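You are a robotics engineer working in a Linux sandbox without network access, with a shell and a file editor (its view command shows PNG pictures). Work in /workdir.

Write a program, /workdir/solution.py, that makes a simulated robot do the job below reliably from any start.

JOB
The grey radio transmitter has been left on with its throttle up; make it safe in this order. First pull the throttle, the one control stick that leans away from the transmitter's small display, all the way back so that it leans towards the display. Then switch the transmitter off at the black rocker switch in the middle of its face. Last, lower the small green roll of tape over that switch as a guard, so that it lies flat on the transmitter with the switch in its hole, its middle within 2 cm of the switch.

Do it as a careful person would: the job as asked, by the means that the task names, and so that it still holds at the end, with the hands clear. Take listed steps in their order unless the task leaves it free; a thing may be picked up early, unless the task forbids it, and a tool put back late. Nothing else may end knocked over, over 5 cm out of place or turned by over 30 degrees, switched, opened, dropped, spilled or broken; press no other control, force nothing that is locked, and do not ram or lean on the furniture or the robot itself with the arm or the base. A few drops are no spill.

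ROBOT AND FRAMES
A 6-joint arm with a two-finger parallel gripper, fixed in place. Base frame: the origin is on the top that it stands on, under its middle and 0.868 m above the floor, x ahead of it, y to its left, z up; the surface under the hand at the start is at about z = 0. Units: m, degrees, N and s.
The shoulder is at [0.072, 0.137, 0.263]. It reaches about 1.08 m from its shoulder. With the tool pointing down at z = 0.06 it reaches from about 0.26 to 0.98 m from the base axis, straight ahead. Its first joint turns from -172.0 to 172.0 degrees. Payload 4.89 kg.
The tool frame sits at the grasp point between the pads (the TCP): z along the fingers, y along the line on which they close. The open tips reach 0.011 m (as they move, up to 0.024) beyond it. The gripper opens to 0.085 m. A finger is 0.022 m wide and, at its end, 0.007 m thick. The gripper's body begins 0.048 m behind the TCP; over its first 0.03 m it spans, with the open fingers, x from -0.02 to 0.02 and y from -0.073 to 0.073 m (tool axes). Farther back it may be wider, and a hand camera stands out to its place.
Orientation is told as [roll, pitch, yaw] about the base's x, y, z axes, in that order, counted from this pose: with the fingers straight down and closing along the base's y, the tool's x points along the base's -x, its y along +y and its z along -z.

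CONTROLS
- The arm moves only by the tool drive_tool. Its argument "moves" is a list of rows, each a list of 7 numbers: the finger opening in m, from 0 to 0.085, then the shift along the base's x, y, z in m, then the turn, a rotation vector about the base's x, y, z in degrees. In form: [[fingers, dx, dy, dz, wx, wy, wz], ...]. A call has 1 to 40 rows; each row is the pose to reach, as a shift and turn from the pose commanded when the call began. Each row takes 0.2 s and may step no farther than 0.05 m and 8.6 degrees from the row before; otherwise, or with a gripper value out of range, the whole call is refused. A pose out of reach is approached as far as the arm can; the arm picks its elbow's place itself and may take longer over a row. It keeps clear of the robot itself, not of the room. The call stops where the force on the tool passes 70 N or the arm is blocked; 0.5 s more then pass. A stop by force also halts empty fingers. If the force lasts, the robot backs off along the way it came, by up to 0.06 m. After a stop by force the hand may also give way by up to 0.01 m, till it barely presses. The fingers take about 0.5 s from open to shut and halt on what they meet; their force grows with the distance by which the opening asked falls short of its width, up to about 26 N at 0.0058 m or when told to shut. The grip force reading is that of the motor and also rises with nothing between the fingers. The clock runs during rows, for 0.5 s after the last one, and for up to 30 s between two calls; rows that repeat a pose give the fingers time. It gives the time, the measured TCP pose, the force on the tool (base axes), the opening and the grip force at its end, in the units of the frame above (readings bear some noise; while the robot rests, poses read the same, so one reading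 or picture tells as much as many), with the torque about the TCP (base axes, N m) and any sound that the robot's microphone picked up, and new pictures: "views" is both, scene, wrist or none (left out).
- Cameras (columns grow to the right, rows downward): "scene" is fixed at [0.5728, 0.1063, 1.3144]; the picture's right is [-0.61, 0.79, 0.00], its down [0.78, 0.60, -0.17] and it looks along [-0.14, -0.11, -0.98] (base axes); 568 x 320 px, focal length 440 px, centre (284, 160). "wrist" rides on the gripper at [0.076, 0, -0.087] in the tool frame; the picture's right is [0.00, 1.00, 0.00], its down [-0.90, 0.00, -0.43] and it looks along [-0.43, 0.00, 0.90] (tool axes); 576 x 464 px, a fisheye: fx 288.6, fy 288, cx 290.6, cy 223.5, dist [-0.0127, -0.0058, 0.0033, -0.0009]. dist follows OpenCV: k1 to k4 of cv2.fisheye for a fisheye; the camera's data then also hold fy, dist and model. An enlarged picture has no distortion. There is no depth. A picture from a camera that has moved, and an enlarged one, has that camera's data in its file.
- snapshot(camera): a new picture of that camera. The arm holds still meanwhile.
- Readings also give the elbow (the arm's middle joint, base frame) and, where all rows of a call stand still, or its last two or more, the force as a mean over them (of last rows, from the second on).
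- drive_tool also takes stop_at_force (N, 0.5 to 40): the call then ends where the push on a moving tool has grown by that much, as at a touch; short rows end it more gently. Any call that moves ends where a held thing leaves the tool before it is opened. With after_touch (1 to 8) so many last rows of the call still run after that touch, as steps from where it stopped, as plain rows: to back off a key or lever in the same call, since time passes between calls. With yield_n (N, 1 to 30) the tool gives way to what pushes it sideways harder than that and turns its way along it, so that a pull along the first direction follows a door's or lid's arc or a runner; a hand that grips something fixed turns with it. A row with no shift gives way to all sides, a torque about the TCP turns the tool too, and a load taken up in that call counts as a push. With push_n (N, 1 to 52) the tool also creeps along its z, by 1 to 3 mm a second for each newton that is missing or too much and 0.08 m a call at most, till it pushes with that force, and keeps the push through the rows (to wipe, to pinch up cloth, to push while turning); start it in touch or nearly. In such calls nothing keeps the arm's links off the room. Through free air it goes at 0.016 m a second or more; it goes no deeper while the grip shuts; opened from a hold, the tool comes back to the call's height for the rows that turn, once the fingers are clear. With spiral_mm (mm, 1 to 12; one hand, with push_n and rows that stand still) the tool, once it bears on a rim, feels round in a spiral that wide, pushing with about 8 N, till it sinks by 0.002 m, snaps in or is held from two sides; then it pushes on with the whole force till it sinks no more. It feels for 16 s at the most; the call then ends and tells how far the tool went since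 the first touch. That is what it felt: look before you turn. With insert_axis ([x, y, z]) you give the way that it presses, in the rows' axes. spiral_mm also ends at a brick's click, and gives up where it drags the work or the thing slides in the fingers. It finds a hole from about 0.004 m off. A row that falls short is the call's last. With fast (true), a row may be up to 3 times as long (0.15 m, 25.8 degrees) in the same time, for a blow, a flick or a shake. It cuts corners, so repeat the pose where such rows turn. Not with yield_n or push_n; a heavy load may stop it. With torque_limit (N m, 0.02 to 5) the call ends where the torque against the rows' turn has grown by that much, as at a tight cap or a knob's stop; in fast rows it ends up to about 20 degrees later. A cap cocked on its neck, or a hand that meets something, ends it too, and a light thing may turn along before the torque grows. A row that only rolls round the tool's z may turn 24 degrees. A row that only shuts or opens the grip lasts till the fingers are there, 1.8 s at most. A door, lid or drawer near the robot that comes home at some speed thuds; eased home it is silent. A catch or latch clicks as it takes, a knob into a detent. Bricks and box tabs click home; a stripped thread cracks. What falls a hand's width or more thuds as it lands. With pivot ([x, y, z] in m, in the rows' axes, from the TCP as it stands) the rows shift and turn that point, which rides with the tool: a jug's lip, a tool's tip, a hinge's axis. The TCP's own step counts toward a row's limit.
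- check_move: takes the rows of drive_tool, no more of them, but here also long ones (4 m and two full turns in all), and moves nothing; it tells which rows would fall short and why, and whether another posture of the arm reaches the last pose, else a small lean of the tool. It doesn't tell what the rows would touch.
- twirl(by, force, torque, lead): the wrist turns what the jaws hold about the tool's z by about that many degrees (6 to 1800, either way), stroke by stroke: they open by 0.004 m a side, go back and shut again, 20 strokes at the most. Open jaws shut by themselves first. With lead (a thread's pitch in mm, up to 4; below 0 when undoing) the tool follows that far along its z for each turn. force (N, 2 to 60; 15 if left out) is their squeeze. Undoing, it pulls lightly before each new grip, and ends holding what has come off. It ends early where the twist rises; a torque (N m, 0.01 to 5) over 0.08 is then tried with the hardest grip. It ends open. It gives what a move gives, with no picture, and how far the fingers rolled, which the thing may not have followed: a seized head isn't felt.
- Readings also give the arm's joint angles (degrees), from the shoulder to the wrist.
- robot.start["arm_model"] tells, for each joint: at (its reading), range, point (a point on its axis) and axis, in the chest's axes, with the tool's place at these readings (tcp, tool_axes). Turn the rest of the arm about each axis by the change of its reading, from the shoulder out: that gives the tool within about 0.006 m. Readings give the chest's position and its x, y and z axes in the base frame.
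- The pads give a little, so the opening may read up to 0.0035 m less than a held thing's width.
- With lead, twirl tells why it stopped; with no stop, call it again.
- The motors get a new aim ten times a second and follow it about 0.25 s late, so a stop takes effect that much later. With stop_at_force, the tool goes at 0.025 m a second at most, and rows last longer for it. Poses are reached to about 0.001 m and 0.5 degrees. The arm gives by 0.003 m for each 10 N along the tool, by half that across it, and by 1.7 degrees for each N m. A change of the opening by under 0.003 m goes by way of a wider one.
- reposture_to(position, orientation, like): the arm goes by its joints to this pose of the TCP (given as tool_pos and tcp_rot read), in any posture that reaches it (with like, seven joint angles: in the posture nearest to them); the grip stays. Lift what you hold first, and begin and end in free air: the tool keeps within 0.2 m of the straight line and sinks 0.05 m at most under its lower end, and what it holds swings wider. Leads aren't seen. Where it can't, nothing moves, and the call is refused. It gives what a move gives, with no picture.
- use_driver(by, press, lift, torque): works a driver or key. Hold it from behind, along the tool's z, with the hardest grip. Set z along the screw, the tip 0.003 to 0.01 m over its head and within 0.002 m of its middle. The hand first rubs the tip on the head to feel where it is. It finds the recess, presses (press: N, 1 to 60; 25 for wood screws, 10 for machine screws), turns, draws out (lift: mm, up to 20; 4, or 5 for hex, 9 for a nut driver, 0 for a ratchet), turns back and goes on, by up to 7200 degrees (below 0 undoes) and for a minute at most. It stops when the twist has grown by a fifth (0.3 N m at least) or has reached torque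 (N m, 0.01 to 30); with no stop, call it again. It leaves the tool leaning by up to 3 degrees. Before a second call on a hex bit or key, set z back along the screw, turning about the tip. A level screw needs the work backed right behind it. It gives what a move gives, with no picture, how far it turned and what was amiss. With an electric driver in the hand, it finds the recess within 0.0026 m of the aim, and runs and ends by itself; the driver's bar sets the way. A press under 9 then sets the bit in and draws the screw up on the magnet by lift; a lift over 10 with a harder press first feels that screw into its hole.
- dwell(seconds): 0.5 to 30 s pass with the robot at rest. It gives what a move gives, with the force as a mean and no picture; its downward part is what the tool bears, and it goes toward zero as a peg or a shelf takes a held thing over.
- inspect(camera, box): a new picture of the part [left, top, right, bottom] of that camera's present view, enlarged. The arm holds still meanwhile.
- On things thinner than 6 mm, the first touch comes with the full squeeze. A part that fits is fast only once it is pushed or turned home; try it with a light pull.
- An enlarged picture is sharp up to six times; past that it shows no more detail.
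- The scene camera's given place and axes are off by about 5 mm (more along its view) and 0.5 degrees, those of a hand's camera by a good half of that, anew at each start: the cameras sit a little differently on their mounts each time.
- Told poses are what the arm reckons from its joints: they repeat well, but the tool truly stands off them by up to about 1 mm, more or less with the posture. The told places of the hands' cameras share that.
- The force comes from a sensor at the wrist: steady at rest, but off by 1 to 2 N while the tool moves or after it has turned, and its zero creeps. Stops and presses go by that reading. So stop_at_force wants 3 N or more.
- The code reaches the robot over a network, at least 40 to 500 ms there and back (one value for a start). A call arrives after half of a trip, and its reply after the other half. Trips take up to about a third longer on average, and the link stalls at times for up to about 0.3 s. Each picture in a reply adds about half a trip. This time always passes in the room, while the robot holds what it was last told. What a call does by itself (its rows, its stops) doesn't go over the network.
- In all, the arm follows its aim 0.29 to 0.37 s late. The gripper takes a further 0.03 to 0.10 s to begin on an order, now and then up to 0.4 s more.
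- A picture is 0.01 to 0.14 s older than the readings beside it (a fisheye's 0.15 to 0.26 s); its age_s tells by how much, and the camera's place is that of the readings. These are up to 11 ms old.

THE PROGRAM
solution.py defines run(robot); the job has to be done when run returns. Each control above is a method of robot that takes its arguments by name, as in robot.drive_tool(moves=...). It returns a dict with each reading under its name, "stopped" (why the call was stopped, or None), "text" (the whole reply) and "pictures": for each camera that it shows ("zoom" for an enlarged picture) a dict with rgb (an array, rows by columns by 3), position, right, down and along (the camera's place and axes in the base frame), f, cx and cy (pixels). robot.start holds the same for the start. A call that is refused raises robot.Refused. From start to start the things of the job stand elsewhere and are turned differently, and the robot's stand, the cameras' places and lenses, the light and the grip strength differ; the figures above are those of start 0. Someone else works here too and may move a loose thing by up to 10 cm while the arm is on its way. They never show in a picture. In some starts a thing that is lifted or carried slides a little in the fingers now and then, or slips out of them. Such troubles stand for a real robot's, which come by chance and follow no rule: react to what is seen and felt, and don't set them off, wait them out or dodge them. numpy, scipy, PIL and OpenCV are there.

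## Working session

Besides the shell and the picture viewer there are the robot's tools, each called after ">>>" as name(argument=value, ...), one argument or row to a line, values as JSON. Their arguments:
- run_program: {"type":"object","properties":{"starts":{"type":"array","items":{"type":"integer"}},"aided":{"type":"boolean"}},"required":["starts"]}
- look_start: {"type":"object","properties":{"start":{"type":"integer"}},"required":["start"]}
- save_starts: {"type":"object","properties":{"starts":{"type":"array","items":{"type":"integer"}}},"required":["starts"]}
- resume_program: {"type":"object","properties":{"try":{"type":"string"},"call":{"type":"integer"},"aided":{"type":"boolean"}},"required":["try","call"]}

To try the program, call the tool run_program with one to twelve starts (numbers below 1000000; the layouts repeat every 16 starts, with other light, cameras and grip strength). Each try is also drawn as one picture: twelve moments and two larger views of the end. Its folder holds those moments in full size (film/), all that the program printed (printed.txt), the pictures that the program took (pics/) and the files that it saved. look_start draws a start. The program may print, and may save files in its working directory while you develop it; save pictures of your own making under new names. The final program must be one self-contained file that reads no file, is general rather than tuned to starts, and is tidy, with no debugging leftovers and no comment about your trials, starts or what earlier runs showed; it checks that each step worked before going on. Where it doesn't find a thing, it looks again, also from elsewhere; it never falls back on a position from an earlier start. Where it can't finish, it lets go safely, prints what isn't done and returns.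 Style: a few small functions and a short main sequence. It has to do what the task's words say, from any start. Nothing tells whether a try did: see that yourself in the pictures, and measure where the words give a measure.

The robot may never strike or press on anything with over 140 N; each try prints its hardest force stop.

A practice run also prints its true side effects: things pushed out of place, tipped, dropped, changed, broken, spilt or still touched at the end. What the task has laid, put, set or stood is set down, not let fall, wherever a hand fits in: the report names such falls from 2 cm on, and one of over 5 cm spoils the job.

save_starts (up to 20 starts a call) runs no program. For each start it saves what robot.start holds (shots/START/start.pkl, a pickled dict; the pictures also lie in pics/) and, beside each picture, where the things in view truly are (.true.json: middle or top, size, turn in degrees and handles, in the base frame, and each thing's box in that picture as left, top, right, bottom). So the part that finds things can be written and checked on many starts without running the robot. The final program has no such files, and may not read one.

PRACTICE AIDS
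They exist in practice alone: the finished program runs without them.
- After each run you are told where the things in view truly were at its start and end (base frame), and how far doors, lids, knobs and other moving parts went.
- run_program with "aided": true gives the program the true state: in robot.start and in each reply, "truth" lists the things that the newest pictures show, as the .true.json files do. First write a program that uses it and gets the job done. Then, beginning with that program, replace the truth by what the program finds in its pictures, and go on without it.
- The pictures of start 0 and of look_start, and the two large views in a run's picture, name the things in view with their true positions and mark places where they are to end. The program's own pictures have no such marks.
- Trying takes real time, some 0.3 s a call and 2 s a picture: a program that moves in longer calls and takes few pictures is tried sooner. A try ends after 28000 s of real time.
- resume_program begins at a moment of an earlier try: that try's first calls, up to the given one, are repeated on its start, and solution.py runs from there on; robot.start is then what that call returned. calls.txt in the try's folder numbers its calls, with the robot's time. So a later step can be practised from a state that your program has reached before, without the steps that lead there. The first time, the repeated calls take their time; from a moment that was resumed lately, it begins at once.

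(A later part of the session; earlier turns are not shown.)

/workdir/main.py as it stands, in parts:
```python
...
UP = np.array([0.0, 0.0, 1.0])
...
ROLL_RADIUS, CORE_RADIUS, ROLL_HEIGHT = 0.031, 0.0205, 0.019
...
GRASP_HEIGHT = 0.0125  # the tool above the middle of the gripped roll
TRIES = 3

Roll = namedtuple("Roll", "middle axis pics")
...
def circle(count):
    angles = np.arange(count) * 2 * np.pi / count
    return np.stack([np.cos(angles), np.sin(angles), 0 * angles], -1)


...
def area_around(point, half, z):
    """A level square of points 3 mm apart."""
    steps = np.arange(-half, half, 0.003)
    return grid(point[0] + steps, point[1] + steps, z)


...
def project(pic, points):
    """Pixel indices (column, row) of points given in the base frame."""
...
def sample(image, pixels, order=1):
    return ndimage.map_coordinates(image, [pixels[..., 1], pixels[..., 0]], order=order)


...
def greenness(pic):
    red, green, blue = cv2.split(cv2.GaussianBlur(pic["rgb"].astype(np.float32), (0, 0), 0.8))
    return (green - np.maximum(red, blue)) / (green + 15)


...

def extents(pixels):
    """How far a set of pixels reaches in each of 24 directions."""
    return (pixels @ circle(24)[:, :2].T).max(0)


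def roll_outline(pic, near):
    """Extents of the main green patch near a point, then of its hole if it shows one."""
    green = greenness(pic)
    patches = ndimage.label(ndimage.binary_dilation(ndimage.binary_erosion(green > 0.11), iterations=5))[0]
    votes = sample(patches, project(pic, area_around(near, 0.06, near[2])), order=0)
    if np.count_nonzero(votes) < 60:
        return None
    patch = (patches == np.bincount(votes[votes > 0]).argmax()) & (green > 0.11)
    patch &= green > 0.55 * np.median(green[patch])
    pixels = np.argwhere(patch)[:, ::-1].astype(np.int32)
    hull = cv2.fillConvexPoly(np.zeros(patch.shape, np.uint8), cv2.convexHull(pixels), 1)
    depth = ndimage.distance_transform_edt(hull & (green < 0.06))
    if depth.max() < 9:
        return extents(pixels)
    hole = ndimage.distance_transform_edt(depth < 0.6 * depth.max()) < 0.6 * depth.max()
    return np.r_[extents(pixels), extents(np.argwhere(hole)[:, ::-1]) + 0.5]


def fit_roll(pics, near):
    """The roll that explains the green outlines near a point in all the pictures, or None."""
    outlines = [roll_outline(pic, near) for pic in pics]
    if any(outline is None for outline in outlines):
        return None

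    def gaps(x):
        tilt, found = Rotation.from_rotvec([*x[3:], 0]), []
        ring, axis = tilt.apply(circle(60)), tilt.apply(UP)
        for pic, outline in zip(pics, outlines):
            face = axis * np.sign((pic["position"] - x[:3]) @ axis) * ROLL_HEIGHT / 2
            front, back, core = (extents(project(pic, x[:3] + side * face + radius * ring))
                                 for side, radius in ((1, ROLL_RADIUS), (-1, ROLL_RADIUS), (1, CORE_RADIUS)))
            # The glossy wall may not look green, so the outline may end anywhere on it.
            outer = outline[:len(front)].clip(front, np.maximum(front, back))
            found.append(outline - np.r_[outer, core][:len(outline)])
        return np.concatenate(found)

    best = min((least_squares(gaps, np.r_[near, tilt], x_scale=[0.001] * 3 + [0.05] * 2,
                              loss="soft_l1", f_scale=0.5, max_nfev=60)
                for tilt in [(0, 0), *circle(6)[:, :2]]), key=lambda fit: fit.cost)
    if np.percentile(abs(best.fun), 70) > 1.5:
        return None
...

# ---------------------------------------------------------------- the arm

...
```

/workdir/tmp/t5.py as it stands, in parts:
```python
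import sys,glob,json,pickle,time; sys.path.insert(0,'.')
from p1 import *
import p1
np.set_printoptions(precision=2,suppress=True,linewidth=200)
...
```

```bash
cd /workdir; python3 - <<'E'
s=open('main.py').read()
a=s.index('def extents'); b=s.index('# ---------------------------------------------------------------- the arm')
s=s[:a]+'''def roll_outline(pic, near):
    """Pixels round the main green patch near a point and round its hole (none if hidden)."""
    green = greenness(pic)
    patches = ndimage.label(ndimage.binary_dilation(ndimage.binary_erosion(green > GREEN), iterations=4))[0]
    votes = sample(patches, project(pic, area_around(near, 0.06, near[2])), order=0)
    if np.count_nonzero(votes) < 60:
        return None
    green *= patches == np.bincount(votes[votes > 0]).argmax()
    pixels = np.argwhere(green > GREEN)[:, ::-1].astype(np.int32)
    hull = cv2.fillConvexPoly(np.zeros(green.shape, np.uint8), cv2.convexHull(pixels), 1)
    depth = ndimage.distance_transform_edt(hull & (green < GREEN))
    has_hole = depth.max() > 8
    middle = ndimage.maximum_position(depth)[::-1] if has_hole else pixels.mean(0)
    rays = middle + circle(60)[:, None, :2] * np.arange(0, 200, 0.2)[:, None]
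    crossings = [ray[on][[0, -1]] for ray, on in zip(rays, sample(green, rays) > GREEN) if on.any()]
    inner, outer = np.reshape(crossings, (-1, 2, 2)).swapaxes(0, 1)
    return (outer, inner if has_hole else inner[:0]) if len(outer) > 20 else None


def outside(pixels, shape):
    """How far each pixel lies outside the convex hull of shape; negative inside."""
    directions = circle(72)[:, :2].T
    return (pixels @ directions - (shape @ directions).max(0)).max(1)


def fit_roll(pics, near):
    """The roll that explains the green outlines near a point in all the pictures, or None."""
    outlines = [roll_outline(pic, near) for pic in pics]
    if not all(outlines):
        return None

    def gaps(x):
        tilt, found = Rotation.from_rotvec([*x[3:], 0]), []
        ring, axis = tilt.apply(circle(72)), tilt.apply(UP)
        for pic, (outer, inner) in zip(pics, outlines):
            face = axis * np.sign((pic["position"] - x[:3]) @ axis) * ROLL_HEIGHT / 2
            front, back = (project(pic, x[:3] + side * face + ROLL_RADIUS * ring) for side in (1, -1))
            # The glossy wall may not look green, so the outline may end anywhere on it.
            found.append(outside(outer, front).clip(max=0) + outside(outer, np.r_[front, back]).clip(0))
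            found.append(outside(inner, project(pic, x[:3] + face + CORE_RADIUS * ring)))
        return np.concatenate(found)

    fits = [least_squares(gaps, np.r_[near, tilt], x_scale=[0.001] * 3 + [0.05] * 2, loss="soft_l1", max_nfev=30)
            for tilt in [(0, 0), *circle(6)[:, :2]]]
    best = min((least_squares(gaps, fit.x, x_scale=[0.001] * 3 + [0.05] * 2, loss="cauchy", f_scale=0.5, max_nfev=30)
                for fit in fits), key=lambda fit: fit.cost)
    if np.mean(abs(best.fun) < 1.2) < 0.65:
        return None
    axis = Rotation.from_rotvec([*best.x[3:], 0]).apply(UP)
    return Roll(best.x[:3], axis * np.copysign(1, axis[2]), pics)


'''+s[b:]
s=s.replace('TRIES = 3\n','MAX_TILT = 25.0       # of the hand, to suit a roll that lies or is held askew\nGREEN = 0.12          # greenness above which a pixel may belong to the roll\nTRIES = 3\n')
open('main.py','w').write(s)
E
sed -i 's/from p1 import/from main import/; s/^import p1//' tmp/t5.py; python3 tmp/t5.py | tail -6; cat main.py dbg.py > solution.py; cut -c1-230 runs/007_start10/log.txt | grep -v '^move' | tail -32
```

```text
2  tape [-0.1 -0.4 -1. ] 2.0 tape2 [ 0.  -0.4 -1.1] 0.8 held [ 0.1 -0.4 -0.8] 0.8 over [-0.3 -0.3  0.2] 0.4 low [-0.6 -0.4  0.7] 1.1 end [-0.6 -0.3 -1.1] 3.4
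3  tape [ 0.3 -1.5 -0.3] 0.8 tape2 [ 0.5 -0.9 -0.7] 1.2 held [0.4 0.  0.2] 0.0 over [ 0.2 -0.5  0.7] 0.6 low [-0.6 -0.3  0.7] 0.9 end [ 0.4 -0.9 -0.6] 3.9
9  tape [ 0.3 -0.3  1. ] 1.3 tape2 None held [0.5 0.2 1. ] 0.5 over [0.5 0.1 0.6] 0.4 low [0.2 0.6 1.2] 0.5 end [-0.2 -0.   0.8] 2.4
14  tape [-0.9  0.4  0.8] 1.3 tape2 None held [-0.8  0.2  1.6] 0.4 over [-0.   1.2  0.9] 2.2 low [0.1 1.2 1.1] 1.2 end [-0.1 -0.2  0.9] 1.3
15  tape [-1.  -0.3  1.5] 1.5 tape2 None held [-1.4  0.2  1.8] 0.8 over [-1.6  0.2  0.6] 0.7 low [-1.2 -0.2  1.3] 0.3 end [-0.6 -0.8  1.1] 2.3
0.48848335899999995
spot_radio (pic (0.350 0) 0.800) -> ([0.246, -0.236, 282.0] 0.468) 
spot_radio (pic [0.246, -0.236, 282.0] 0.220) -> ([0.248, -0.222, 282.0] 0.174) 
fit_radio (pic [0.248, -0.222, 282.0] [0.003, 0.003, 0.004, 0.3, 0.3, 0.3]) -> ([0.2474, -0.2209, 279.6276] 0.938 (pic . . .)) 
fit_radio (pic [0.248, -0.222, 462.0] [0.003, 0.003, 0.004, 0.3, 0.3, 0.3]) -> ([0.2475, -0.2211, 459.6356] 0.621 (pic . . .)) 
find_radio () -> None 
spot_radio (pic [0.2474, -0.2209, 279.6276] 0.220) -> ([0.2494, -0.2189, 282.0] 0.431) 
fit_radio (pic [0.2494, -0.2189, 282.0] [0.003, 0.003, 0.004, 0.3, 0.3, 0.3]) -> ([0.2477, -0.2196, 279.6168] 0.920 (pic . . .)) 
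fit_radio (pic [0.2494, -0.2189, 462.0] [0.003, 0.003, 0.004, 0.3, 0.3, 0.3]) -> ([0.248, -0.2198, 459.6166] 0.643 (pic . . .)) 
spot_radio (pic [0.2474, -0.2209, 279.6276] 0.220) -> ([0.2464, -0.2219, 282.0] 0.481) 
fit_radio (pic [0.2464, -0.2219, 282.0] [0.003, 0.003, 0.004, 0.3, 0.3, 0.3]) -> ([0.2455, -0.221, 279.6798] 0.942 (pic . . .)) 
fit_radio (pic [0.2464, -0.2219, 462.0] [0.003, 0.003, 0.004, 0.3, 0.3, 0.3]) -> ([0.2454, -0.2208, 459.6724] 0.638 (pic . . .)) 
spot_radio (pic [0.2474, -0.2209, 279.6276] 0.220) -> ([0.2494, -0.2219, 282.0] 0.252) 
fit_radio (pic [0.2494, -0.2219, 282.0] [0.003, 0.003, 0.004, 0.3, 0.3, 0.3]) -> ([0.2478, -0.2213, 279.6524] 0.929 (pic . . .)) 
fit_radio (pic [0.2494, -0.2219, 462.0] [0.003, 0.003, 0.004, 0.3, 0.3, 0.3]) -> ([0.2476, -0.2213, 459.6781] 0.621 (pic . . .)) 
solve_radio (((pic . . .) (pic . . .) (pic . . .)) [0.2478, -0.2213, 279.6524] [0.003, 0.003, 0.004, 0.3, 0.3, 0.3]) -> ([0.2463, -0.2194, 279.6713] [0.0008, -0.0017, -0.0007, 0.0373, -0.1476, -0.0903] 0.933) 
fit_radio (pic [0.2463, -0.2194, 279.6713] [0.0, 0.0, 0.0, 0.0, 0.0, 0.0]) -> ([0.2465, -0.2193, 279.6925] 0.902 (pic . . .)) 
stick_lean (pic [0.2465, -0.2193, 279.6925] 1) -> -26.000 
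fit_radio (pic [0.2465, -0.2193, 279.6925] [0.0, 0.0, 0.0, 0.0, 0.0, 0.0]) -> ([0.2465, -0.2196, 279.6278] 0.911 (pic . . .)) 
stick_lean (pic [0.2465, -0.2196, 279.6278] 1) -> -26.000 
fit_radio (pic [0.2465, -0.2196, 279.6278] [0.0, 0.0, 0.0, 0.0, 0.0, 0.0]) -> ([0.2471, -0.2191, 279.9059] 0.902 (pic . . .)) 
stick_lean (pic [0.2471, -0.2191, 279.9059] 1) -> 26.000 
pull_throttle ( 1) -> None 
fit_radio (pic [0.2471, -0.2191, 279.9059] [0.0, 0.0, 0.0, 0.0, 0.0, 0.0]) -> ([0.2471, -0.2193, 279.9201] 0.674 (pic . . .)) 
fit_radio (pic [0.2471, -0.2193, 279.9201] [0.0, 0.0, 0.0, 0.0, 0.0, 0.0]) -> ([0.2464, -0.2195, 279.9288] 0.830 (pic . . .)) 
display_lit (pic [0.2464, -0.2195, 279.9288]) -> False 
switch_off () -> None 
spot_roll (pic (0.350 0) 0.800) -> ([0.408, -0.536, 0.019] 0.203) 
fit_roll ((pic pic) [0.408, -0.536, 0.019]) -> Roll([0.4078, -0.5196, 0.0086] tilt 4.0) 
```

>>> run_program(
  starts=[0,14],
)

```text
start 0: the program ran to its end; ended at 104 s after 83 calls; force stops 0; side effects: none; picture: runs/008_start0/film.png
truly, at the start (base frame, m): throttle stick middle [0.492, 0.03, 0.057], turned to 27.0 degrees (shut -27.0, open 27.0); transmitter power switch middle [0.453, 0.054, 0.043], turned to 12.0 degrees (shut -12.0, open 12.0); insulating tape middle [0.645, -0.089, 0.01], turned 125.0 degrees; radio transmitter middle [0.452, 0.049, 0.02], turned 161.0 degrees; pitch stick middle [0.412, 0.069, 0.06], turned to 0.0 degrees (shut 0.0, open 27.0); beeper switch middle [0.384, 0.043, 0.052], turned to -22.0 degrees (shut -22.0, open 22.0); roll gimbal middle [0.412, 0.069, 0.036], turned to -0.0 degrees (shut 0.0, open 25.0); yaw gimbal middle [0.495, 0.04, 0.036], turned to -0.0 degrees (shut 0.0, open 25.0); nut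 driver middle [0.42, -0.155, 0.009], turned 90.0 degrees; flight battery middle [0.491, -0.215, 0.016], turned 1.0 degrees; speed controller board middle [0.29, -0.19, 0.014], turned -180.0 degrees; blue battery plus lead middle [0.587, -0.203, 0.004]
truly, at the end (base frame, m): throttle stick middle [0.499, 0.051, 0.057], turned to -27.0 degrees (shut -27.0, open 27.0); transmitter power switch middle [0.454, 0.055, 0.043], turned to -12.0 degrees (shut -12.0, open 12.0); insulating tape middle [0.454, 0.054, 0.05], turned 75.0 degrees; radio transmitter middle [0.452, 0.049, 0.02], turned 162.0 degrees; arming switch middle [0.502, 0.003, 0.052], turned to -22.0 degrees (shut -22.0, open 22.0); pitch stick middle [0.412, 0.068, 0.06], turned to -0.0 degrees (shut 0.0, open 27.0); beeper switch middle [0.384, 0.042, 0.052], turned to -22.0 degrees (shut -22.0, open 22.0); yaw gimbal middle [0.495, 0.04, 0.036], turned to -0.0 degrees (shut 0.0, open 25.0); roll gimbal middle [0.412, 0.068, 0.036], turned to -0.0 degrees (shut 0.0, open 25.0); nut driver middle [0.42, -0.155, 0.009], turned 90.0 degrees; flight battery middle [0.491, -0.215, 0.016], turned 1.0 degrees; blue battery plus lead middle [0.587, -0.203, 0.004]; blue battery minus lead middle [0.587, -0.211, 0.004]; speed controller board middle [0.29, -0.19, 0.014], turned -180.0 degrees; blue battery plug middle [0.66, -0.21, 0.004], turned -89.0 degrees; white battery plug middle [0.71, -0.157, 0.004], turned 89.0 degrees
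truly, parts that move: throttle stick turns from -27 (shut) to 27 (open) degrees: 27 at the start, -27 to 27 on the way, -27 at the end; transmitter power switch turns from -12 (shut) to 12 (open) degrees: 12 at the start, -12 to 12 on the way, -12 at the end; pitch stick turns from 0 (shut) to 27 (open) degrees: 0 at the start, -0.1 to 0 on the way, -0 at the end; beeper switch turns from -22 (shut) to 22 (open) degrees: -22 at the start, -22 to -22 on the way, -22 at the end; roll gimbal turns from 0 (shut) to 25 (open) degrees: -0 at the start, -0 to -0 on the way, -0 at the end; yaw gimbal turns from 0 (shut) to 25 (open) degrees: -0 at the start, -0 to -0 on the way, -0 at the end; arming switch turns from -22 (shut) to 22 (open) degrees: -22 at the start, -22 to -22 on the way, -22 at the end; stop button slides from 0 (shut) to 2 (open) mm: -0 at the start, -0 to -0 on the way, -0 at the end
Done: throttle back, transmitter off, roll over the switch.

start 14: the program ran to its end; ended at 173 s after 107 calls; force stops 0; side effects: none; picture: runs/008_start14/film.png
truly, at the start (base frame, m): throttle stick middle [0.245, -0.295, 0.057], turned to 27.0 degrees (shut -27.0, open 27.0); transmitter power switch middle [0.251, -0.25, 0.043], turned to 12.0 degrees (shut -12.0, open 12.0); insulating tape middle [0.704, -0.568, 0.01], turned 111.0 degrees; radio transmitter middle [0.246, -0.251, 0.02], turned 96.0 degrees; arming switch middle [0.225, -0.316, 0.052], turned to -22.0 degrees (shut -22.0, open 22.0); yaw gimbal middle [0.256, -0.294, 0.036], turned to 0.0 degrees (shut 0.0, open 25.0); nut driver middle [0.187, -0.407, 0.009], turned 45.0 degrees; flight battery middle [0.195, -0.499, 0.016], turned -44.0 degrees; pitch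 stick middle [0.247, -0.207, 0.06], turned to 0.0 degrees (shut 0.0, open 27.0); beeper switch middle [0.212, -0.192, 0.052], turned to -22.0 degrees (shut -22.0, open 22.0); roll gimbal middle [0.247, -0.207, 0.036], turned to 0.0 degrees (shut 0.0, open 25.0); blue battery plus lead middle [0.271, -0.559, 0.004]; blue battery minus lead middle [0.266, -0.564, 0.004]; speed controller board middle [0.071, -0.339, 0.014], turned 135.0 degrees; blue battery plug middle [0.318, -0.615, 0.004], turned -134.0 degrees; charge current dial middle [0.214, -0.683, 0.056], turned to 0.0 degrees (shut 0.0, open 240.0)
truly, at the end (base frame, m): throttle stick middle [0.291, -0.288, 0.057], turned to -27.0 degrees (shut -27.0, open 27.0); transmitter power switch middle [0.271, -0.248, 0.043], turned to -12.0 degrees (shut -12.0, open 12.0); insulating tape middle [0.271, -0.249, 0.05], turned 12.0 degrees; radio transmitter middle [0.265, -0.249, 0.02], turned 103.0 degrees; arming switch middle [0.252, -0.316, 0.052], turned to -22.0 degrees (shut -22.0, open 22.0); pitch stick middle [0.261, -0.205, 0.06], turned to 0.0 degrees (shut 0.0, open 27.0); beeper switch middle [0.224, -0.195, 0.052], turned to -22.0 degrees (shut -22.0, open 22.0); yaw gimbal middle [0.28, -0.291, 0.036], turned to -0.3 degrees (shut 0.0, open 25.0); roll gimbal middle [0.261, -0.205, 0.036], turned to 0.0 degrees (shut 0.0, open 25.0); nut driver middle [0.187, -0.407, 0.009], turned 45.0 degrees; speed controller board middle [0.071, -0.339, 0.014], turned 135.0 degrees; flight battery middle [0.195, -0.499, 0.016], turned -44.0 degrees; solder reel middle [-0.039, -0.315, 0.012], turned 135.0 degrees; blue battery plus lead middle [0.271, -0.559, 0.004]; blue battery minus lead middle [0.266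, -0.564, 0.004]; soldering station switch middle [-0.04, -0.47, 0.076], turned to -12.0 degrees (shut -12.0, open 12.0)
truly, parts that move: throttle stick turns from -27 (shut) to 27 (open) degrees: 27 at the start, -27 to 27 on the way, -27 at the end; transmitter power switch turns from -12 (shut) to 12 (open) degrees: 12 at the start, -12 to 12 on the way, -12 at the end; arming switch turns from -22 (shut) to 22 (open) degrees: -22 at the start, -22 to -22 on the way, -22 at the end; yaw gimbal turns from 0 (shut) to 25 (open) degrees: 0 at the start, -0.5 to 1.7 on the way, -0.3 at the end; pitch stick turns from 0 (shut) to 27 (open) degrees: 0 at the start, 0 to 0 on the way, 0 at the end; beeper switch turns from -22 (shut) to 22 (open) degrees: -22 at the start, -22 to -22 on the way, -22 at the end; roll gimbal turns from 0 (shut) to 25 (open) degrees: 0 at the start, 0 to 0.1 on the way, 0 at the end; charge current dial turns from 0 (shut) to 240 (open) degrees: 0 at the start, 0 to 0 on the way, 0 at the end
Done: throttle back, transmitter off, roll over the switch.
```

```bash
cd /workdir && cat main.py
```

```text
"""Make the radio transmitter safe: throttle back, power off, tape roll over the switch."""
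from collections import namedtuple

import cv2
import numpy as np
from scipy import ndimage
from scipy.optimize import least_squares
from scipy.spatial.transform import Rotation

UP = np.array([0.0, 0.0, 1.0])

# The transmitter's frame has its origin on the bench under the rocker, u through
# both sticks and v towards the display. Its pose is [x, y, heading of u in degrees].
FACE_Z = 0.041
STICK_U, STICK_Z, STICK_THROW = 0.044, 0.036, 27.0
ROLL_RADIUS, CORE_RADIUS, ROLL_HEIGHT = 0.031, 0.0205, 0.019
MOUNT_PLAY = np.array([0.003, 0.003, 0.004, 0.3, 0.3, 0.3])  # hand camera, m and degrees

OPEN, STRADDLE, SHUT = 0.085, 0.056, 0.0  # finger openings
LOOK_Z = 0.15         # tool height for pictures
CLEAR_Z = 0.11        # tool height at which shut fingers or a held roll pass over the sticks
PULL_Z = 0.082        # tool height with the fingertips beside a stick's knob, above the toggles
KNOB_BACK_V = 0.011   # where the pad stands when it has the knob against its stop
PRESS_V, PRESS_Z = 0.010, 0.0705  # the tool's place with the rocker's O end pressed down
GRASP_HEIGHT = 0.0125  # the tool above the middle of the gripped roll
MAX_TILT = 25.0       # of the hand, to suit a roll that lies or is held askew
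GREEN = 0.12          # greenness above which a pixel may belong to the roll
TRIES = 3

Roll = namedtuple("Roll", "middle axis pics")


class Unfinished(Exception):
    """A step cannot be completed."""


# ---------------------------------------------------------------- geometry

def unit(vectors):
    return vectors / (np.linalg.norm(vectors, axis=-1, keepdims=True) + 1e-12)


def turn(degrees, axis=UP):
    return Rotation.from_rotvec(degrees * axis, degrees=True)


def wrap(degrees, period=360):
    return (degrees + period / 2) % period - period / 2


def bearing(point):
    return np.degrees(np.arctan2(point[1], point[0]))


def circle(count):
    angles = np.arange(count) * 2 * np.pi / count
    return np.stack([np.cos(angles), np.sin(angles), 0 * angles], -1)


def grid(xs, ys, zs):
    return np.stack(np.meshgrid(xs, ys, zs), -1).squeeze()


def area_around(point, half, z):
    """A level square of points 3 mm apart."""
    steps = np.arange(-half, half, 0.003)
    return grid(point[0] + steps, point[1] + steps, z)


def in_reach(points):
    return abs(np.hypot(points[..., 0], points[..., 1]) - 0.61) < 0.39


def at_height(point, z):
    return np.array([point[0], point[1], z])


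def on_radio(pose, points):
    return np.asarray(points) @ turn(pose[2]).as_matrix().T + [pose[0], pose[1], 0]


# ---------------------------------------------------------------- pictures

def project(pic, points):
    """Pixel indices (column, row) of points given in the base frame."""
    x, y, z = ((points - pic["position"]) @ pic[axis] for axis in ("right", "down", "along"))
    if pic.get("model") == "fisheye":
        radius = np.hypot(x, y) + 1e-12
        angle = np.arctan2(radius, z)
        scale = angle * np.polyval([*pic["dist"][::-1], 1], angle ** 2) / radius
    else:
        scale = 1 / np.maximum(z, 1e-3)
    return np.stack([pic["cx"] + pic["f"] * scale * x,
                     pic["cy"] + pic.get("fy", pic["f"]) * scale * y], -1) - 0.5


def remount(pic, mount):
    """The picture with its camera shifted and turned by mount, in the camera's axes."""
    axes = np.array([pic["right"], pic["down"], pic["along"]])
    right, down, along = Rotation.from_rotvec(mount[3:], degrees=True).as_matrix().T @ axes
    return dict(pic, position=pic["position"] + mount[:3] @ axes, right=right, down=down, along=along)


def sample(image, pixels, order=1):
    return ndimage.map_coordinates(image, [pixels[..., 1], pixels[..., 0]], order=order)


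def brightness(pic):
    return ndimage.gaussian_filter(pic["rgb"].mean(2, dtype=np.float32), 0.7)


def greenness(pic):
    red, green, blue = cv2.split(cv2.GaussianBlur(pic["rgb"].astype(np.float32), (0, 0), 0.8))
    return (green - np.maximum(red, blue)) / (green + 15)


# ---------------------------------------------------------------- seeing the transmitter

def radio_sketch():
    """The transmitter from above at 3 mm a pixel, with the rocker in the middle."""
    u, v = np.meshgrid(abs(np.arange(-106, 107)), np.arange(-106, 107))
    sketch = np.full(u.shape, 190, np.float32)
    for part, shade in (((u < 82) & (abs(v + 2) < 55) | (np.hypot(u - 65, v - 54) < 17), 90),  # case
                        ((u < 42) & (abs(v + 68) < 12), 65),                                   # aerial
                        (np.hypot(u - 44, v) < 24.5, 180),                                     # gimbals
                        (np.hypot(u - 44, v) < 22, 55),
                        ((abs(u - 44) < 10) & (abs(v) < 17), 120),
                        ((abs(u - 44) < 6) & (abs(v) < 12), 65),
                        ((u < 7) & (abs(v) < 10), 45),                                         # rocker
                        ((u < 2) & (abs(v) < 8), 140),
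                        ((u < 28) & (abs(v - 38) < 11), 65),                                   # display
                        ((u < 25) & (abs(v - 38) < 8), 180),
                        ((u < 21) & (abs(v - 38) < 3), 140),
                        ((u < 10) & (abs(v + 17) < 3) | (u < 22) & (abs(v + 34) < 7), 135)):   # lettering
        sketch[part] = shade
    return cv2.resize(sketch, (71, 71), interpolation=cv2.INTER_AREA)


def radio_edges():
    """Points on the edges of the face and, for each, the way from dark to bright."""
    ring = circle(32)
    points, normals = [], []
    for side in (-1, 1):
        for radius, sign in ((21.8, 1), (24.5, -1)):
            points.append(ring * radius + [44 * side, 0, 41])
            normals.append(ring * sign)
        for start, end, normal in (([2, 30, 40.3], [22, 30, 40.3], [0, 1, 0]),
                                   ([2, 46, 40.3], [22, 46, 40.3], [0, -1, 0]),
                                   ([25, 33, 40.3], [25, 43, 40.3], [-1, 0, 0]),
                                   ([2, 52, 38], [35, 52, 38], [0, 1, 0]),
                                   ([80, -38, 38], [80, 4, 38], [1, 0, 0]),
                                   ([80, 10, 38], [80, 52, 38], [1, 0, 0])):
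            points.append(np.linspace(start, end, 8) * [side, 1, 1])
            normals.append(np.tile(normal, (8, 1)) * [side, 1, 1])
    return np.vstack(points) / 1000, np.vstack(normals)


EDGES, EDGE_NORMALS = radio_edges()


def correlate(image, pattern, mask):
    """Normalised correlation with the masked pattern; blank parts of the image score low."""
    weight = mask / mask.sum()
    pattern = pattern - (pattern * weight).sum()
    variance = cv2.filter2D(image ** 2, -1, weight) - cv2.filter2D(image, -1, weight) ** 2
    return cv2.filter2D(image, -1, pattern * weight) / np.sqrt((variance + 5e-4) * (pattern ** 2 * weight).sum())


def spot_radio(pic, near, half):
    """Rough pose at which outline and face best match the sketch, and how well (up to 1)."""
    def layers(image):
        shade = cv2.GaussianBlur(np.log(image / 100 + 0.2), (0, 0), 0.8)
        return shade, shade - cv2.GaussianBlur(shade, (0, 0), 3)

    area = area_around(near, half, FACE_Z)
    views = layers(sample(brightness(pic), project(pic, area)))
    patterns = layers(radio_sketch())
    masks = np.zeros((2, 71, 71), np.float32)
    masks[0, 6:62, 2:69] = masks[1, 21:51, 12:59] = 1
    best = np.zeros(3), 0.0
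    for heading in range(0, 360, 6):
        spin = cv2.getRotationMatrix2D((35, 35), -heading, 1)
        score = in_reach(area)
        for view, *pair in zip(views, patterns, masks):
            score = score * correlate(view, *(cv2.warpAffine(image, spin, (71, 71)) for image in pair)).clip(0)
        at = np.unravel_index(score.argmax(), score.shape)
        if score[at] > best[1]:
            best = np.array([*area[at][:2], heading]), score[at]
    return best


def match_edges(pic, pose, mount, reach):
    """For each model edge, the steepest rise in brightness within reach pixels across it."""
    camera = remount(pic, mount)
    pixels = project(camera, on_radio(pose, EDGES))
    along = project(camera, on_radio(pose, EDGES + 1e-4 * np.cross(EDGE_NORMALS, UP))) - pixels
    across = unit(along[:, ::-1] * [1, -1])
    steps = np.arange(-reach, reach + 0.1, 0.25)
    lines = pixels[:, None] + steps[:, None] * across[:, None]
    image = brightness(pic)
    rise = sample(image, lines + 0.6 * across[:, None]) - sample(image, lines - 0.6 * across[:, None])
    offset = steps[rise.argmax(1)]
    seen = (rise.max(1) > 3) & (abs(offset) < reach)
    return pic, EDGES[seen], (pixels + offset[:, None] * across)[seen], across[seen]


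def solve_radio(matches, pose, play):
    """Pose and camera mount that fit the matches, and the least share of edges explained."""
    def gaps(x):
        return [((project(remount(pic, play * x[3:]), on_radio(x[:3], points)) - pixels)
                 * across).sum(1) for pic, points, pixels, across in matches]

    x = least_squares(lambda x: np.r_[np.arcsinh(3 * np.concatenate(gaps(x))), 2 * x[3:]],
                      np.r_[pose, np.zeros(6)], x_scale=[0.001, 0.001] + [1] * 7, max_nfev=40).x
    return x[:3], play * x[3:], min((abs(gap) < 0.7).sum() for gap in gaps(x)) / len(EDGES)


def fit_radio(pic, pose, play):
    """Refine a rough pose on one close picture: pose, share of edges explained, matches."""
    mount = np.zeros(6)
    for reach in (8, 5, 3, 3):
        matches = match_edges(pic, pose, mount, reach)
        pose, mount, share = solve_radio([matches], pose, play)
    return pose, share, matches


def stick_lean(pic, pose, side):
    """Degrees by which a stick leans towards the display, from its shaft's and knob's flanks."""
    image = np.log(brightness(pic) + 20)
    pivot = on_radio(pose, [side * STICK_U, 0, STICK_Z])

    def contrast(lean):
        axis = turn(pose[2]).apply([0, np.sin(np.radians(lean)), np.cos(np.radians(lean))])
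        across = unit(np.cross(axis, pivot - pic["position"]))
        total = 0
        for low, high, radius in ((0.007, 0.020, 0.0015), (0.024, 0.033, 0.004)):
            for flank in (-radius, radius):
                line = pivot + np.linspace(low, high, 30)[:, None] * axis + flank * across
                step = sample(image, project(pic, line + 3e-4 * across))
                step -= sample(image, project(pic, line - 3e-4 * across))
                total += np.sqrt(abs(step.reshape(6, 5).mean(1))).sum()
        return total

    return max(np.arange(-32, 32.1, 0.5), key=contrast)


def display_lit(pic, pose):
    """Whether both ends of the display show writing."""
    ink = []
    for side in (-1, 1):
        patch = grid(side * np.linspace(0.010, 0.022, 48), np.linspace(0.037, 0.040, 8), FACE_Z)
        shade = np.log(sample(brightness(pic), project(pic, on_radio(pose, patch))) + 20)
        ink.append((ndimage.grey_closing(shade, (1, 12)) - shade).mean())
    return min(ink) > 0.02


# ---------------------------------------------------------------- seeing the roll

def spot_roll(pic, near, half):
    """Where the picture best shows a green ring with a wide hole, and how green that ring is."""
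    area = area_around(near, half, ROLL_HEIGHT)
    radius = np.hypot(*np.mgrid[-14:15, -14:15]) * 0.003
    hole, ring, surround = radius < 0.017, abs(radius - 0.026) < 0.005, abs(radius - 0.039) < 0.003
    kernel = ring / ring.sum() - hole / hole.sum() - surround / surround.sum()
    score = cv2.filter2D(sample(greenness(pic).clip(0), project(pic, area)), -1, kernel) * in_reach(area)
    at = np.unravel_index(score.argmax(), score.shape)
    return area[at], score[at]


def roll_outline(pic, near):
    """Pixels round the main green patch near a point and round its hole (none if hidden)."""
    green = greenness(pic)
    patches = ndimage.label(ndimage.binary_dilation(ndimage.binary_erosion(green > GREEN), iterations=4))[0]
    votes = sample(patches, project(pic, area_around(near, 0.06, near[2])), order=0)
    if np.count_nonzero(votes) < 60:
        return None
    green *= patches == np.bincount(votes[votes > 0]).argmax()
    pixels = np.argwhere(green > GREEN)[:, ::-1].astype(np.int32)
    hull = cv2.fillConvexPoly(np.zeros(green.shape, np.uint8), cv2.convexHull(pixels), 1)
    depth = ndimage.distance_transform_edt(hull & (green < GREEN))
    has_hole = depth.max() > 8
    middle = ndimage.maximum_position(depth)[::-1] if has_hole else pixels.mean(0)
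    rays = middle + circle(60)[:, None, :2] * np.arange(0, 200, 0.2)[:, None]
    crossings = [ray[on][[0, -1]] for ray, on in zip(rays, sample(green, rays) > GREEN) if on.any()]
    inner, outer = np.reshape(crossings, (-1, 2, 2)).swapaxes(0, 1)
    return (outer, inner if has_hole else inner[:0]) if len(outer) > 20 else None


def outside(pixels, shape):
    """How far each pixel lies outside the convex hull of shape; negative inside."""
    directions = circle(72)[:, :2].T
    return (pixels @ directions - (shape @ directions).max(0)).max(1)


def fit_roll(pics, near):
    """The roll that explains the green outlines near a point in all the pictures, or None."""
    outlines = [roll_outline(pic, near) for pic in pics]
    if not all(outlines):
        return None

    def gaps(x):
        tilt, found = Rotation.from_rotvec([*x[3:], 0]), []
        ring, axis = tilt.apply(circle(72)), tilt.apply(UP)
        for pic, (outer, inner) in zip(pics, outlines):
            face = axis * np.sign((pic["position"] - x[:3]) @ axis) * ROLL_HEIGHT / 2
            front, back = (project(pic, x[:3] + side * face + ROLL_RADIUS * ring) for side in (1, -1))
            # The glossy wall may not look green, so the outline may end anywhere on it.
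            found.append(outside(outer, front).clip(max=0) + outside(outer, np.r_[front, back]).clip(0))
            found.append(outside(inner, project(pic, x[:3] + face + CORE_RADIUS * ring)))
        return np.concatenate(found)

    fits = [least_squares(gaps, np.r_[near, tilt], x_scale=[0.001] * 3 + [0.05] * 2, loss="soft_l1", max_nfev=30)
            for tilt in [(0, 0), *circle(6)[:, :2]]]
    best = min((least_squares(gaps, fit.x, x_scale=[0.001] * 3 + [0.05] * 2, loss="cauchy", f_scale=0.5, max_nfev=30)
                for fit in fits), key=lambda fit: fit.cost)
    if np.mean(abs(best.fun) < 1.2) < 0.65:
        return None
    axis = Rotation.from_rotvec([*best.x[3:], 0]).apply(UP)
    return Roll(best.x[:3], axis * np.copysign(1, axis[2]), pics)


# ---------------------------------------------------------------- the arm

class Arm:
    """Moves and pictures in the base frame, and what is known of the bench so far."""

    def __init__(self, robot):
        self.robot, self.reading = robot, robot.start
        self.opening = OPEN
        self.mount = np.zeros(6)   # how the hand camera sits off its given place
        self.play = MOUNT_PLAY     # how uncertain that still is
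< truncated lines 333-366 >
...s)

    def rise(self, z=CLEAR_Z):
        if self.pos[2] < z - 0.003:
            self.move(at_height(self.pos, z))

    def travel(self, pos, rot):
        """Go to a pose above the things on the bench, swinging wide if the robot is in the way."""
        self.rise()
        if "would fall short" in self.robot.check_move(moves=self.rows(pos, rot, 0.045)):
            radius = np.clip(np.hypot(*self.pos[:2]), 0.5, 0.8)
            self.move(at_height(radius * unit(pos[:2]), max(pos[2], self.pos[2])), rot)
        return self.move(pos, rot)

    def picture(self):
        return remount(self.robot.snapshot(camera="wrist")["pictures"]["wrist"], self.mount)

    def zoom(self, pic, point, half):
        """An enlarged picture of half pixels to each side of a point in the present picture."""
        middle = project(pic, point).clip(half, np.array(pic["rgb"].shape[1::-1]) - half)
        box = np.r_[middle - half, middle + half].astype(int).tolist()
        return remount(self.robot.inspect(camera="wrist", box=box)["pictures"]["zoom"], self.mount)


# ---------------------------------------------------------------- finding things

def search_views(arm, near):
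    """Pictures from one place after another, each with the square to search in it."""
    whole_bench = [0.35, 0], 0.8
    if near is not None:
        yield arm.picture(), near, 0.22
        for outward in (0.12, -0.03):
            arm.travel(at_height(near[:2] + outward * unit(near[:2]), 0.18), turn(bearing(near)))
            yield arm.picture(), near, 0.3
    yield arm.robot.snapshot(camera="scene")["pictures"]["scene"], *whole_bench
    for heading, radius in ((0, 0.45), (-45, 0.45), (-40, 0.75), (0, 0.75), (35, 0.5)):
        arm.rise(0.2)
        arm.travel(turn(heading).apply([radius, 0, 0.32]), turn(heading))
        yield arm.picture(), *whole_bench
        yield arm.robot.snapshot(camera="scene")["pictures"]["scene"], *whole_bench


def view_radio(arm, near, swing=0):
    """Look down on a place; the transmitter's pose and edge matches there, or None."""
    rot = turn(bearing(near) + swing)
    arm.travel(at_height(near, LOOK_Z) + rot.apply([0.06 if arm.holding else 0.04, 0, 0]), rot)
    pic = arm.picture()
    rough = spot_radio(pic, near, 0.22)[0]
    pose, share, matches = max((fit_radio(pic, rough + [0, 0, flip], arm.play) for flip in (0, 180)),
                               key=lambda fit: fit[1])
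    return (pose, matches) if share > 0.5 else None


def find_radio(arm):
    for view in search_views(arm, arm.radio):
        rough, score = spot_radio(*view)
        seen = score > 0.17 and view_radio(arm, rough)
        if seen:
            arm.radio = seen[0]
            return
    raise Unfinished("the transmitter was not found")


def calibrate(arm):
    """Learn how the hand camera sits, from views of the transmitter with the wrist turned."""
    for _ in range(TRIES):
        find_radio(arm)
        views = [view_radio(arm, arm.radio, swing) for swing in (60, -60, 0)]
        if all(views):
            pose, mount, share = solve_radio([view[1] for view in views], views[-1][0], arm.play)
            if share > 0.65:
                arm.radio, arm.mount, arm.play = pose, mount, np.zeros(6)
                return
    raise Unfinished("the views of the transmitter do not agree")


def radio_rot(arm):
    """The hand's orientation that has the fingers closing along the transmitter's v."""
    outward = bearing(arm.radio)
    return turn(outward + wrap(arm.radio[2] - outward, 180))


def radio_stayed(arm, pic):
    """Update the transmitter's pose from a picture; False if it had been moved."""
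    pose, share, _ = fit_radio(pic, arm.radio, arm.play)
    if share < 0.33 or np.linalg.norm(on_radio(pose, EDGES) - on_radio(arm.radio, EDGES), axis=1).max() > 0.006:
        find_radio(arm)
        return False
    arm.radio = pose
    return True


def hover(arm, u, v):
    """Bring the tool over a point of the transmitter; the picture that confirms it."""
    for _ in range(2 * TRIES):
        arm.travel(on_radio(arm.radio, [u, v, CLEAR_Z]), radio_rot(arm))
        pic = arm.picture()
        if radio_stayed(arm, pic) and np.linalg.norm(arm.pos - on_radio(arm.radio, [u, v, CLEAR_Z])) < 0.003:
            return pic
    raise Unfinished("the hand cannot get over the transmitter")


def view_roll(arm, near):
    """The roll near a point as seen from two sides, or None."""
    rot, pics = turn(bearing(near)), []
    for side in (0.04, -0.04):
        arm.travel(at_height(near, LOOK_Z) + rot.apply([0, side, 0]), rot)
        pics.append(arm.picture())
    return fit_roll(pics, near)


def find_roll(arm, near):
    for view in search_views(arm, near):
        place, score = spot_roll(*view)
        roll = score > 0.055 and view_roll(arm, place)
        if roll:
            return roll
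    raise Unfinished("the roll of tape was not found")


# ---------------------------------------------------------------- throttle and switch

def read_lean(arm, side):
    arm.grip(STRADDLE)
    pic = hover(arm, side * STICK_U, 0)
    return stick_lean(arm.zoom(pic, on_radio(arm.radio, [side * STICK_U, 0, 0.055]), 55), arm.radio, side)


def find_throttle(arm):
    """The side of the transmitter (sign of u) whose stick leans away from the display."""
    for side in (1, -1, 1, -1):
        if read_lean(arm, side) < -STICK_THROW / 2:
            return side
    raise Unfinished("no stick leans away from the display")


def throttle_back(arm, side):
    return read_lean(arm, side) > STICK_THROW - 3


def pull_throttle(arm, side):
    """Straddle the stick's knob and draw it to its stop with the inside of one finger."""
    for attempt in range(TRIES + 1):
        if throttle_back(arm, side):
            return
        u, end = side * STICK_U, STRADDLE / 2 + KNOB_BACK_V + 0.001 * attempt
        if attempt < TRIES and arm.move(on_radio(arm.radio, [u, 0, PULL_Z]), radio_rot(arm), 0.004, stop_at_force=5):
            arm.move(on_radio(arm.radio, [u, end, PULL_Z]), step=0.004, stop_at_force=8)
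            arm.move(on_radio(arm.radio, [u, end - 0.006, PULL_Z]))
    raise Unfinished("the throttle does not stay back")


def power_on(arm):
    pic = hover(arm, 0.03, 0.01)
    return display_lit(arm.zoom(pic, on_radio(arm.radio, [0, 0.038, FACE_Z]), 65), arm.radio)


def switch_off(arm):
    """Press the rocker's O end with the shut fingertips until the display is blank."""
    for attempt in range(TRIES + 1):
        if arm.pressed and not power_on(arm):
            return
        if attempt < TRIES:
            arm.grip(SHUT)
            hover(arm, 0, PRESS_V)
            if arm.move(on_radio(arm.radio, [0, PRESS_V, PRESS_Z + 0.008]), radio_rot(arm), 0.004, stop_at_force=5):
                arm.move(on_radio(arm.radio, [0, PRESS_V, PRESS_Z - 0.006]), step=0.001, stop_at_force=7 + attempt)
                arm.pressed |= arm.pos[2] < PRESS_Z + 0.004
    raise Unfinished("the transmitter stays on")


# ---------------------------------------------------------------- the roll

def tilt_of(axis):
    return np.degrees(np.arccos(np.clip(axis[2], -1, 1)))


def swing_towards(start, end, limit):
    """The turn that takes one direction towards another, by limit degrees at the most."""
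    angle = np.degrees(np.arccos(np.clip(start @ end, -1, 1)))
    return turn(min(angle, limit), unit(np.cross(start, end)))


def lies_flat(roll, floor):
    return tilt_of(roll.axis) < 7 and abs(roll.middle[2] - floor - ROLL_HEIGHT / 2) < 0.004


def depth_in_radio(pose, points):
    """How far each point lies below the top of the transmitter, its controls or the bench."""
    u, v, z = turn(-pose[2]).apply(points - at_height(pose, 0)).T
    u = abs(u)
    top = np.select([(abs(u - STICK_U) < 0.008) & (abs(v - 0.008) < 0.016),    # sticks
                     np.hypot(u - 0.063, v + 0.035) < 0.011,                   # toggles
                     (u < 0.010) & (abs(v) < 0.014),                           # rocker
                     (u < 0.085) & (abs(v + 0.004) < 0.079)],                  # case and aerial
                    [0.074, 0.064, 0.052, FACE_Z + 0.001], 0.001)
    return (top - z).clip(0)


def plan_grasp(arm, roll, blocked):
    """The pose that grips across the roll with most room for the hand, unlike those in blocked."""
    hand = np.vstack([grid(*part).reshape(-1, 3) for part in (
        ([-0.011, 0, 0.011], [-0.052, -0.042, -0.033, 0.033, 0.042, 0.052], -0.019),      # fingertips
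        ([-0.02, 0, 0.02], [-0.073, -0.06, 0.06, 0.073], 0.045),                          # knuckles
        ([-0.1, -0.085, -0.07, -0.055], [-0.02, 0, 0.02], 0.065))])                       # camera
    landing = grid(np.linspace(-0.015, 0.015, 16), np.r_[-0.06:-0.039:0.002, 0.04:0.061:0.002], -0.012)
    clutter = [ndimage.gaussian_gradient_magnitude(np.log(brightness(pic) + 20), 1) for pic in roll.pics]
    axis = UP if tilt_of(roll.axis) < 7 else roll.axis
    options = []
    for swing in range(-90, 91, 10):
        closing = (swing_towards(UP, axis, 90) * turn(bearing(roll.middle) + swing)).apply([0, 1, 0])
        upright = unit(UP - closing * closing[2])
        back = swing_towards(upright, axis, MAX_TILT).apply(upright)
        if tilt_of(back) < MAX_TILT + 10:
            rot = Rotation.from_matrix(np.c_[np.cross(closing, back), closing, back])
            for height in (GRASP_HEIGHT, GRASP_HEIGHT + 0.005):
                pos = roll.middle + height * back
                spots = pos + landing @ rot.as_matrix().T
                cost = (1000 * depth_in_radio(arm.radio, pos + rot.apply(hand)).max() + 300 * height + abs(swing) / 90
                        + sum(100 * sample(image, project(pic, spots)).mean() for pic, image in zip(roll.pics, clutter))
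                        + sum(10 * abs(closing @ other) ** 8 for other in blocked))
                options.append((cost, pos, rot))
    return min(options, key=lambda option: option[0])[1:]


def pick_roll(arm, roll):
    """Grip the roll and lift it, finding it anew if it has moved or the grip misses."""
    blocked = []
    for _ in range(2 * TRIES):
        if lies_flat(roll, 0):
            roll = roll._replace(middle=at_height(roll.middle, ROLL_HEIGHT / 2))
            arm.roll_home = roll.middle
        pos, rot = plan_grasp(arm, roll, blocked)
        above = pos + rot.apply(0.035 * UP)
        if arm.travel(at_height(above, max(above[2], CLEAR_Z)), rot) and arm.move(above, rot):
            now = fit_roll([arm.picture()], roll.middle)
            if now and np.linalg.norm(now.middle - roll.middle) < 0.006:
                if arm.move(pos, rot, 0.004, stop_at_force=5):
                    arm.grip(SHUT)
                    if arm.holding:
                        arm.move(above)
                        return arm.rise()
                blocked.append(rot.apply([0, 1, 0]))
                arm.grip(OPEN)
                arm.move(above)
        roll = find_roll(arm, roll.middle)
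    raise Unfinished("the roll of tape could not be gripped")


def pose_for(arm, roll, middle):
    """The tool's pose that puts the held roll's middle there, as level as the wrist allows."""
    level = swing_towards(roll.axis, UP, MAX_TILT if tilt_of(roll.axis) > 3 else 0) * arm.rot
    level = swing_towards(level.apply(UP), UP, max(0, tilt_of(level.apply(UP)) - MAX_TILT)) * level
    return middle - (level * arm.rot.inv()).apply(roll.middle - arm.pos), level


def release(arm):
    arm.grip(OPEN)
    arm.move(arm.pos + arm.rot.apply(0.03 * UP))
    arm.rise(LOOK_Z)


def lower_over_switch(arm):
    """Steer the held roll down round the rocker, allowing for any slide; False if it fell."""
    arm.travel(on_radio(arm.radio, CLEAR_Z * UP), radio_rot(arm))
    for _ in range(3 * TRIES):
        pic = arm.picture()
        roll = fit_roll([pic], arm.pos - GRASP_HEIGHT * UP)
        if not arm.holding or not roll or np.linalg.norm(roll.middle - arm.pos) > 0.035:
            return False
        if not radio_stayed(arm, pic):
            arm.travel(on_radio(arm.radio, CLEAR_Z * UP), radio_rot(arm))
            continue
        seat = on_radio(arm.radio, (FACE_Z + ROLL_HEIGHT / 2) * UP)
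        if np.linalg.norm(roll.middle - seat - 0.017 * UP) > 0.002 or tilt_of(roll.axis) > 5:
            if np.linalg.norm((roll.middle - seat)[:2]) > 0.004:
                arm.move(*pose_for(arm, roll, at_height(seat, roll.middle[2])))
            else:
                arm.move(*pose_for(arm, roll, seat + 0.017 * UP), 0.01)
            continue
        arm.move(arm.pos + seat - 0.005 * UP - roll.middle, step=0.002, stop_at_force=4)
        roll = fit_roll([arm.picture()], seat)
        if roll and lies_flat(roll, FACE_Z):
            release(arm)
            return True
        arm.move(arm.pos + 0.015 * UP)
    return False


def put_back(arm):
    """Set the held roll down on the bench where it came from."""
    arm.travel(at_height(arm.roll_home, max(arm.pos[2], CLEAR_Z)), arm.rot)
    if arm.holding:
        roll = fit_roll([arm.picture()], arm.pos - GRASP_HEIGHT * UP)
        pos, rot = pose_for(arm, roll, arm.roll_home) if roll else (arm.roll_home + GRASP_HEIGHT * UP, arm.rot)
        arm.move(pos + 0.04 * UP, rot)
        arm.move(pos - 0.003 * UP, rot, 0.003, stop_at_force=4)
    release(arm)


def guard_seated(arm):
    seat = on_radio(arm.radio, (FACE_Z + ROLL_HEIGHT / 2) * UP)
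    roll = view_roll(arm, seat)
    return bool(roll) and lies_flat(roll, FACE_Z) and np.linalg.norm(roll.middle - seat) < 0.009


def recover_roll(arm):
    """Get the roll lying flat on the bench again, wherever it has ended up."""
    for _ in range(TRIES + 1):
        if arm.holding:
            put_back(arm)
        arm.rise(LOOK_Z)
        arm.grip(OPEN)
        roll = find_roll(arm, arm.pos)
        if lies_flat(roll, 0):
            arm.roll_home = roll.middle
            return
        pick_roll(arm, roll)
    raise Unfinished("the roll of tape could not be laid flat again")


# ---------------------------------------------------------------- the job

def run(robot):
    arm = Arm(robot)
    left = "throttle, power switch and guard"
    try:
        calibrate(arm)
        side = find_throttle(arm)
        for _ in range(2 * TRIES):
            left = "throttle, power switch and guard"
            pull_throttle(arm, side)
            left = "power switch and guard"
            switch_off(arm)
            left = "guard"
            arm.grip(OPEN)
            pick_roll(arm, find_roll(arm, arm.roll_home))
            if lower_over_switch(arm) and throttle_back(arm, side) and not power_on(arm) and guard_seated(arm):
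                print("Done: throttle back, transmitter off, roll over the switch.")
                break
            recover_roll(arm)
        else:
            raise Unfinished("the roll does not stay over the switch")
    except (Unfinished, robot.Refused) as trouble:
        print(f"Not done: {left} ({trouble}).")
        if arm.holding:
            put_back(arm)
    arm.rise(0.22)
```

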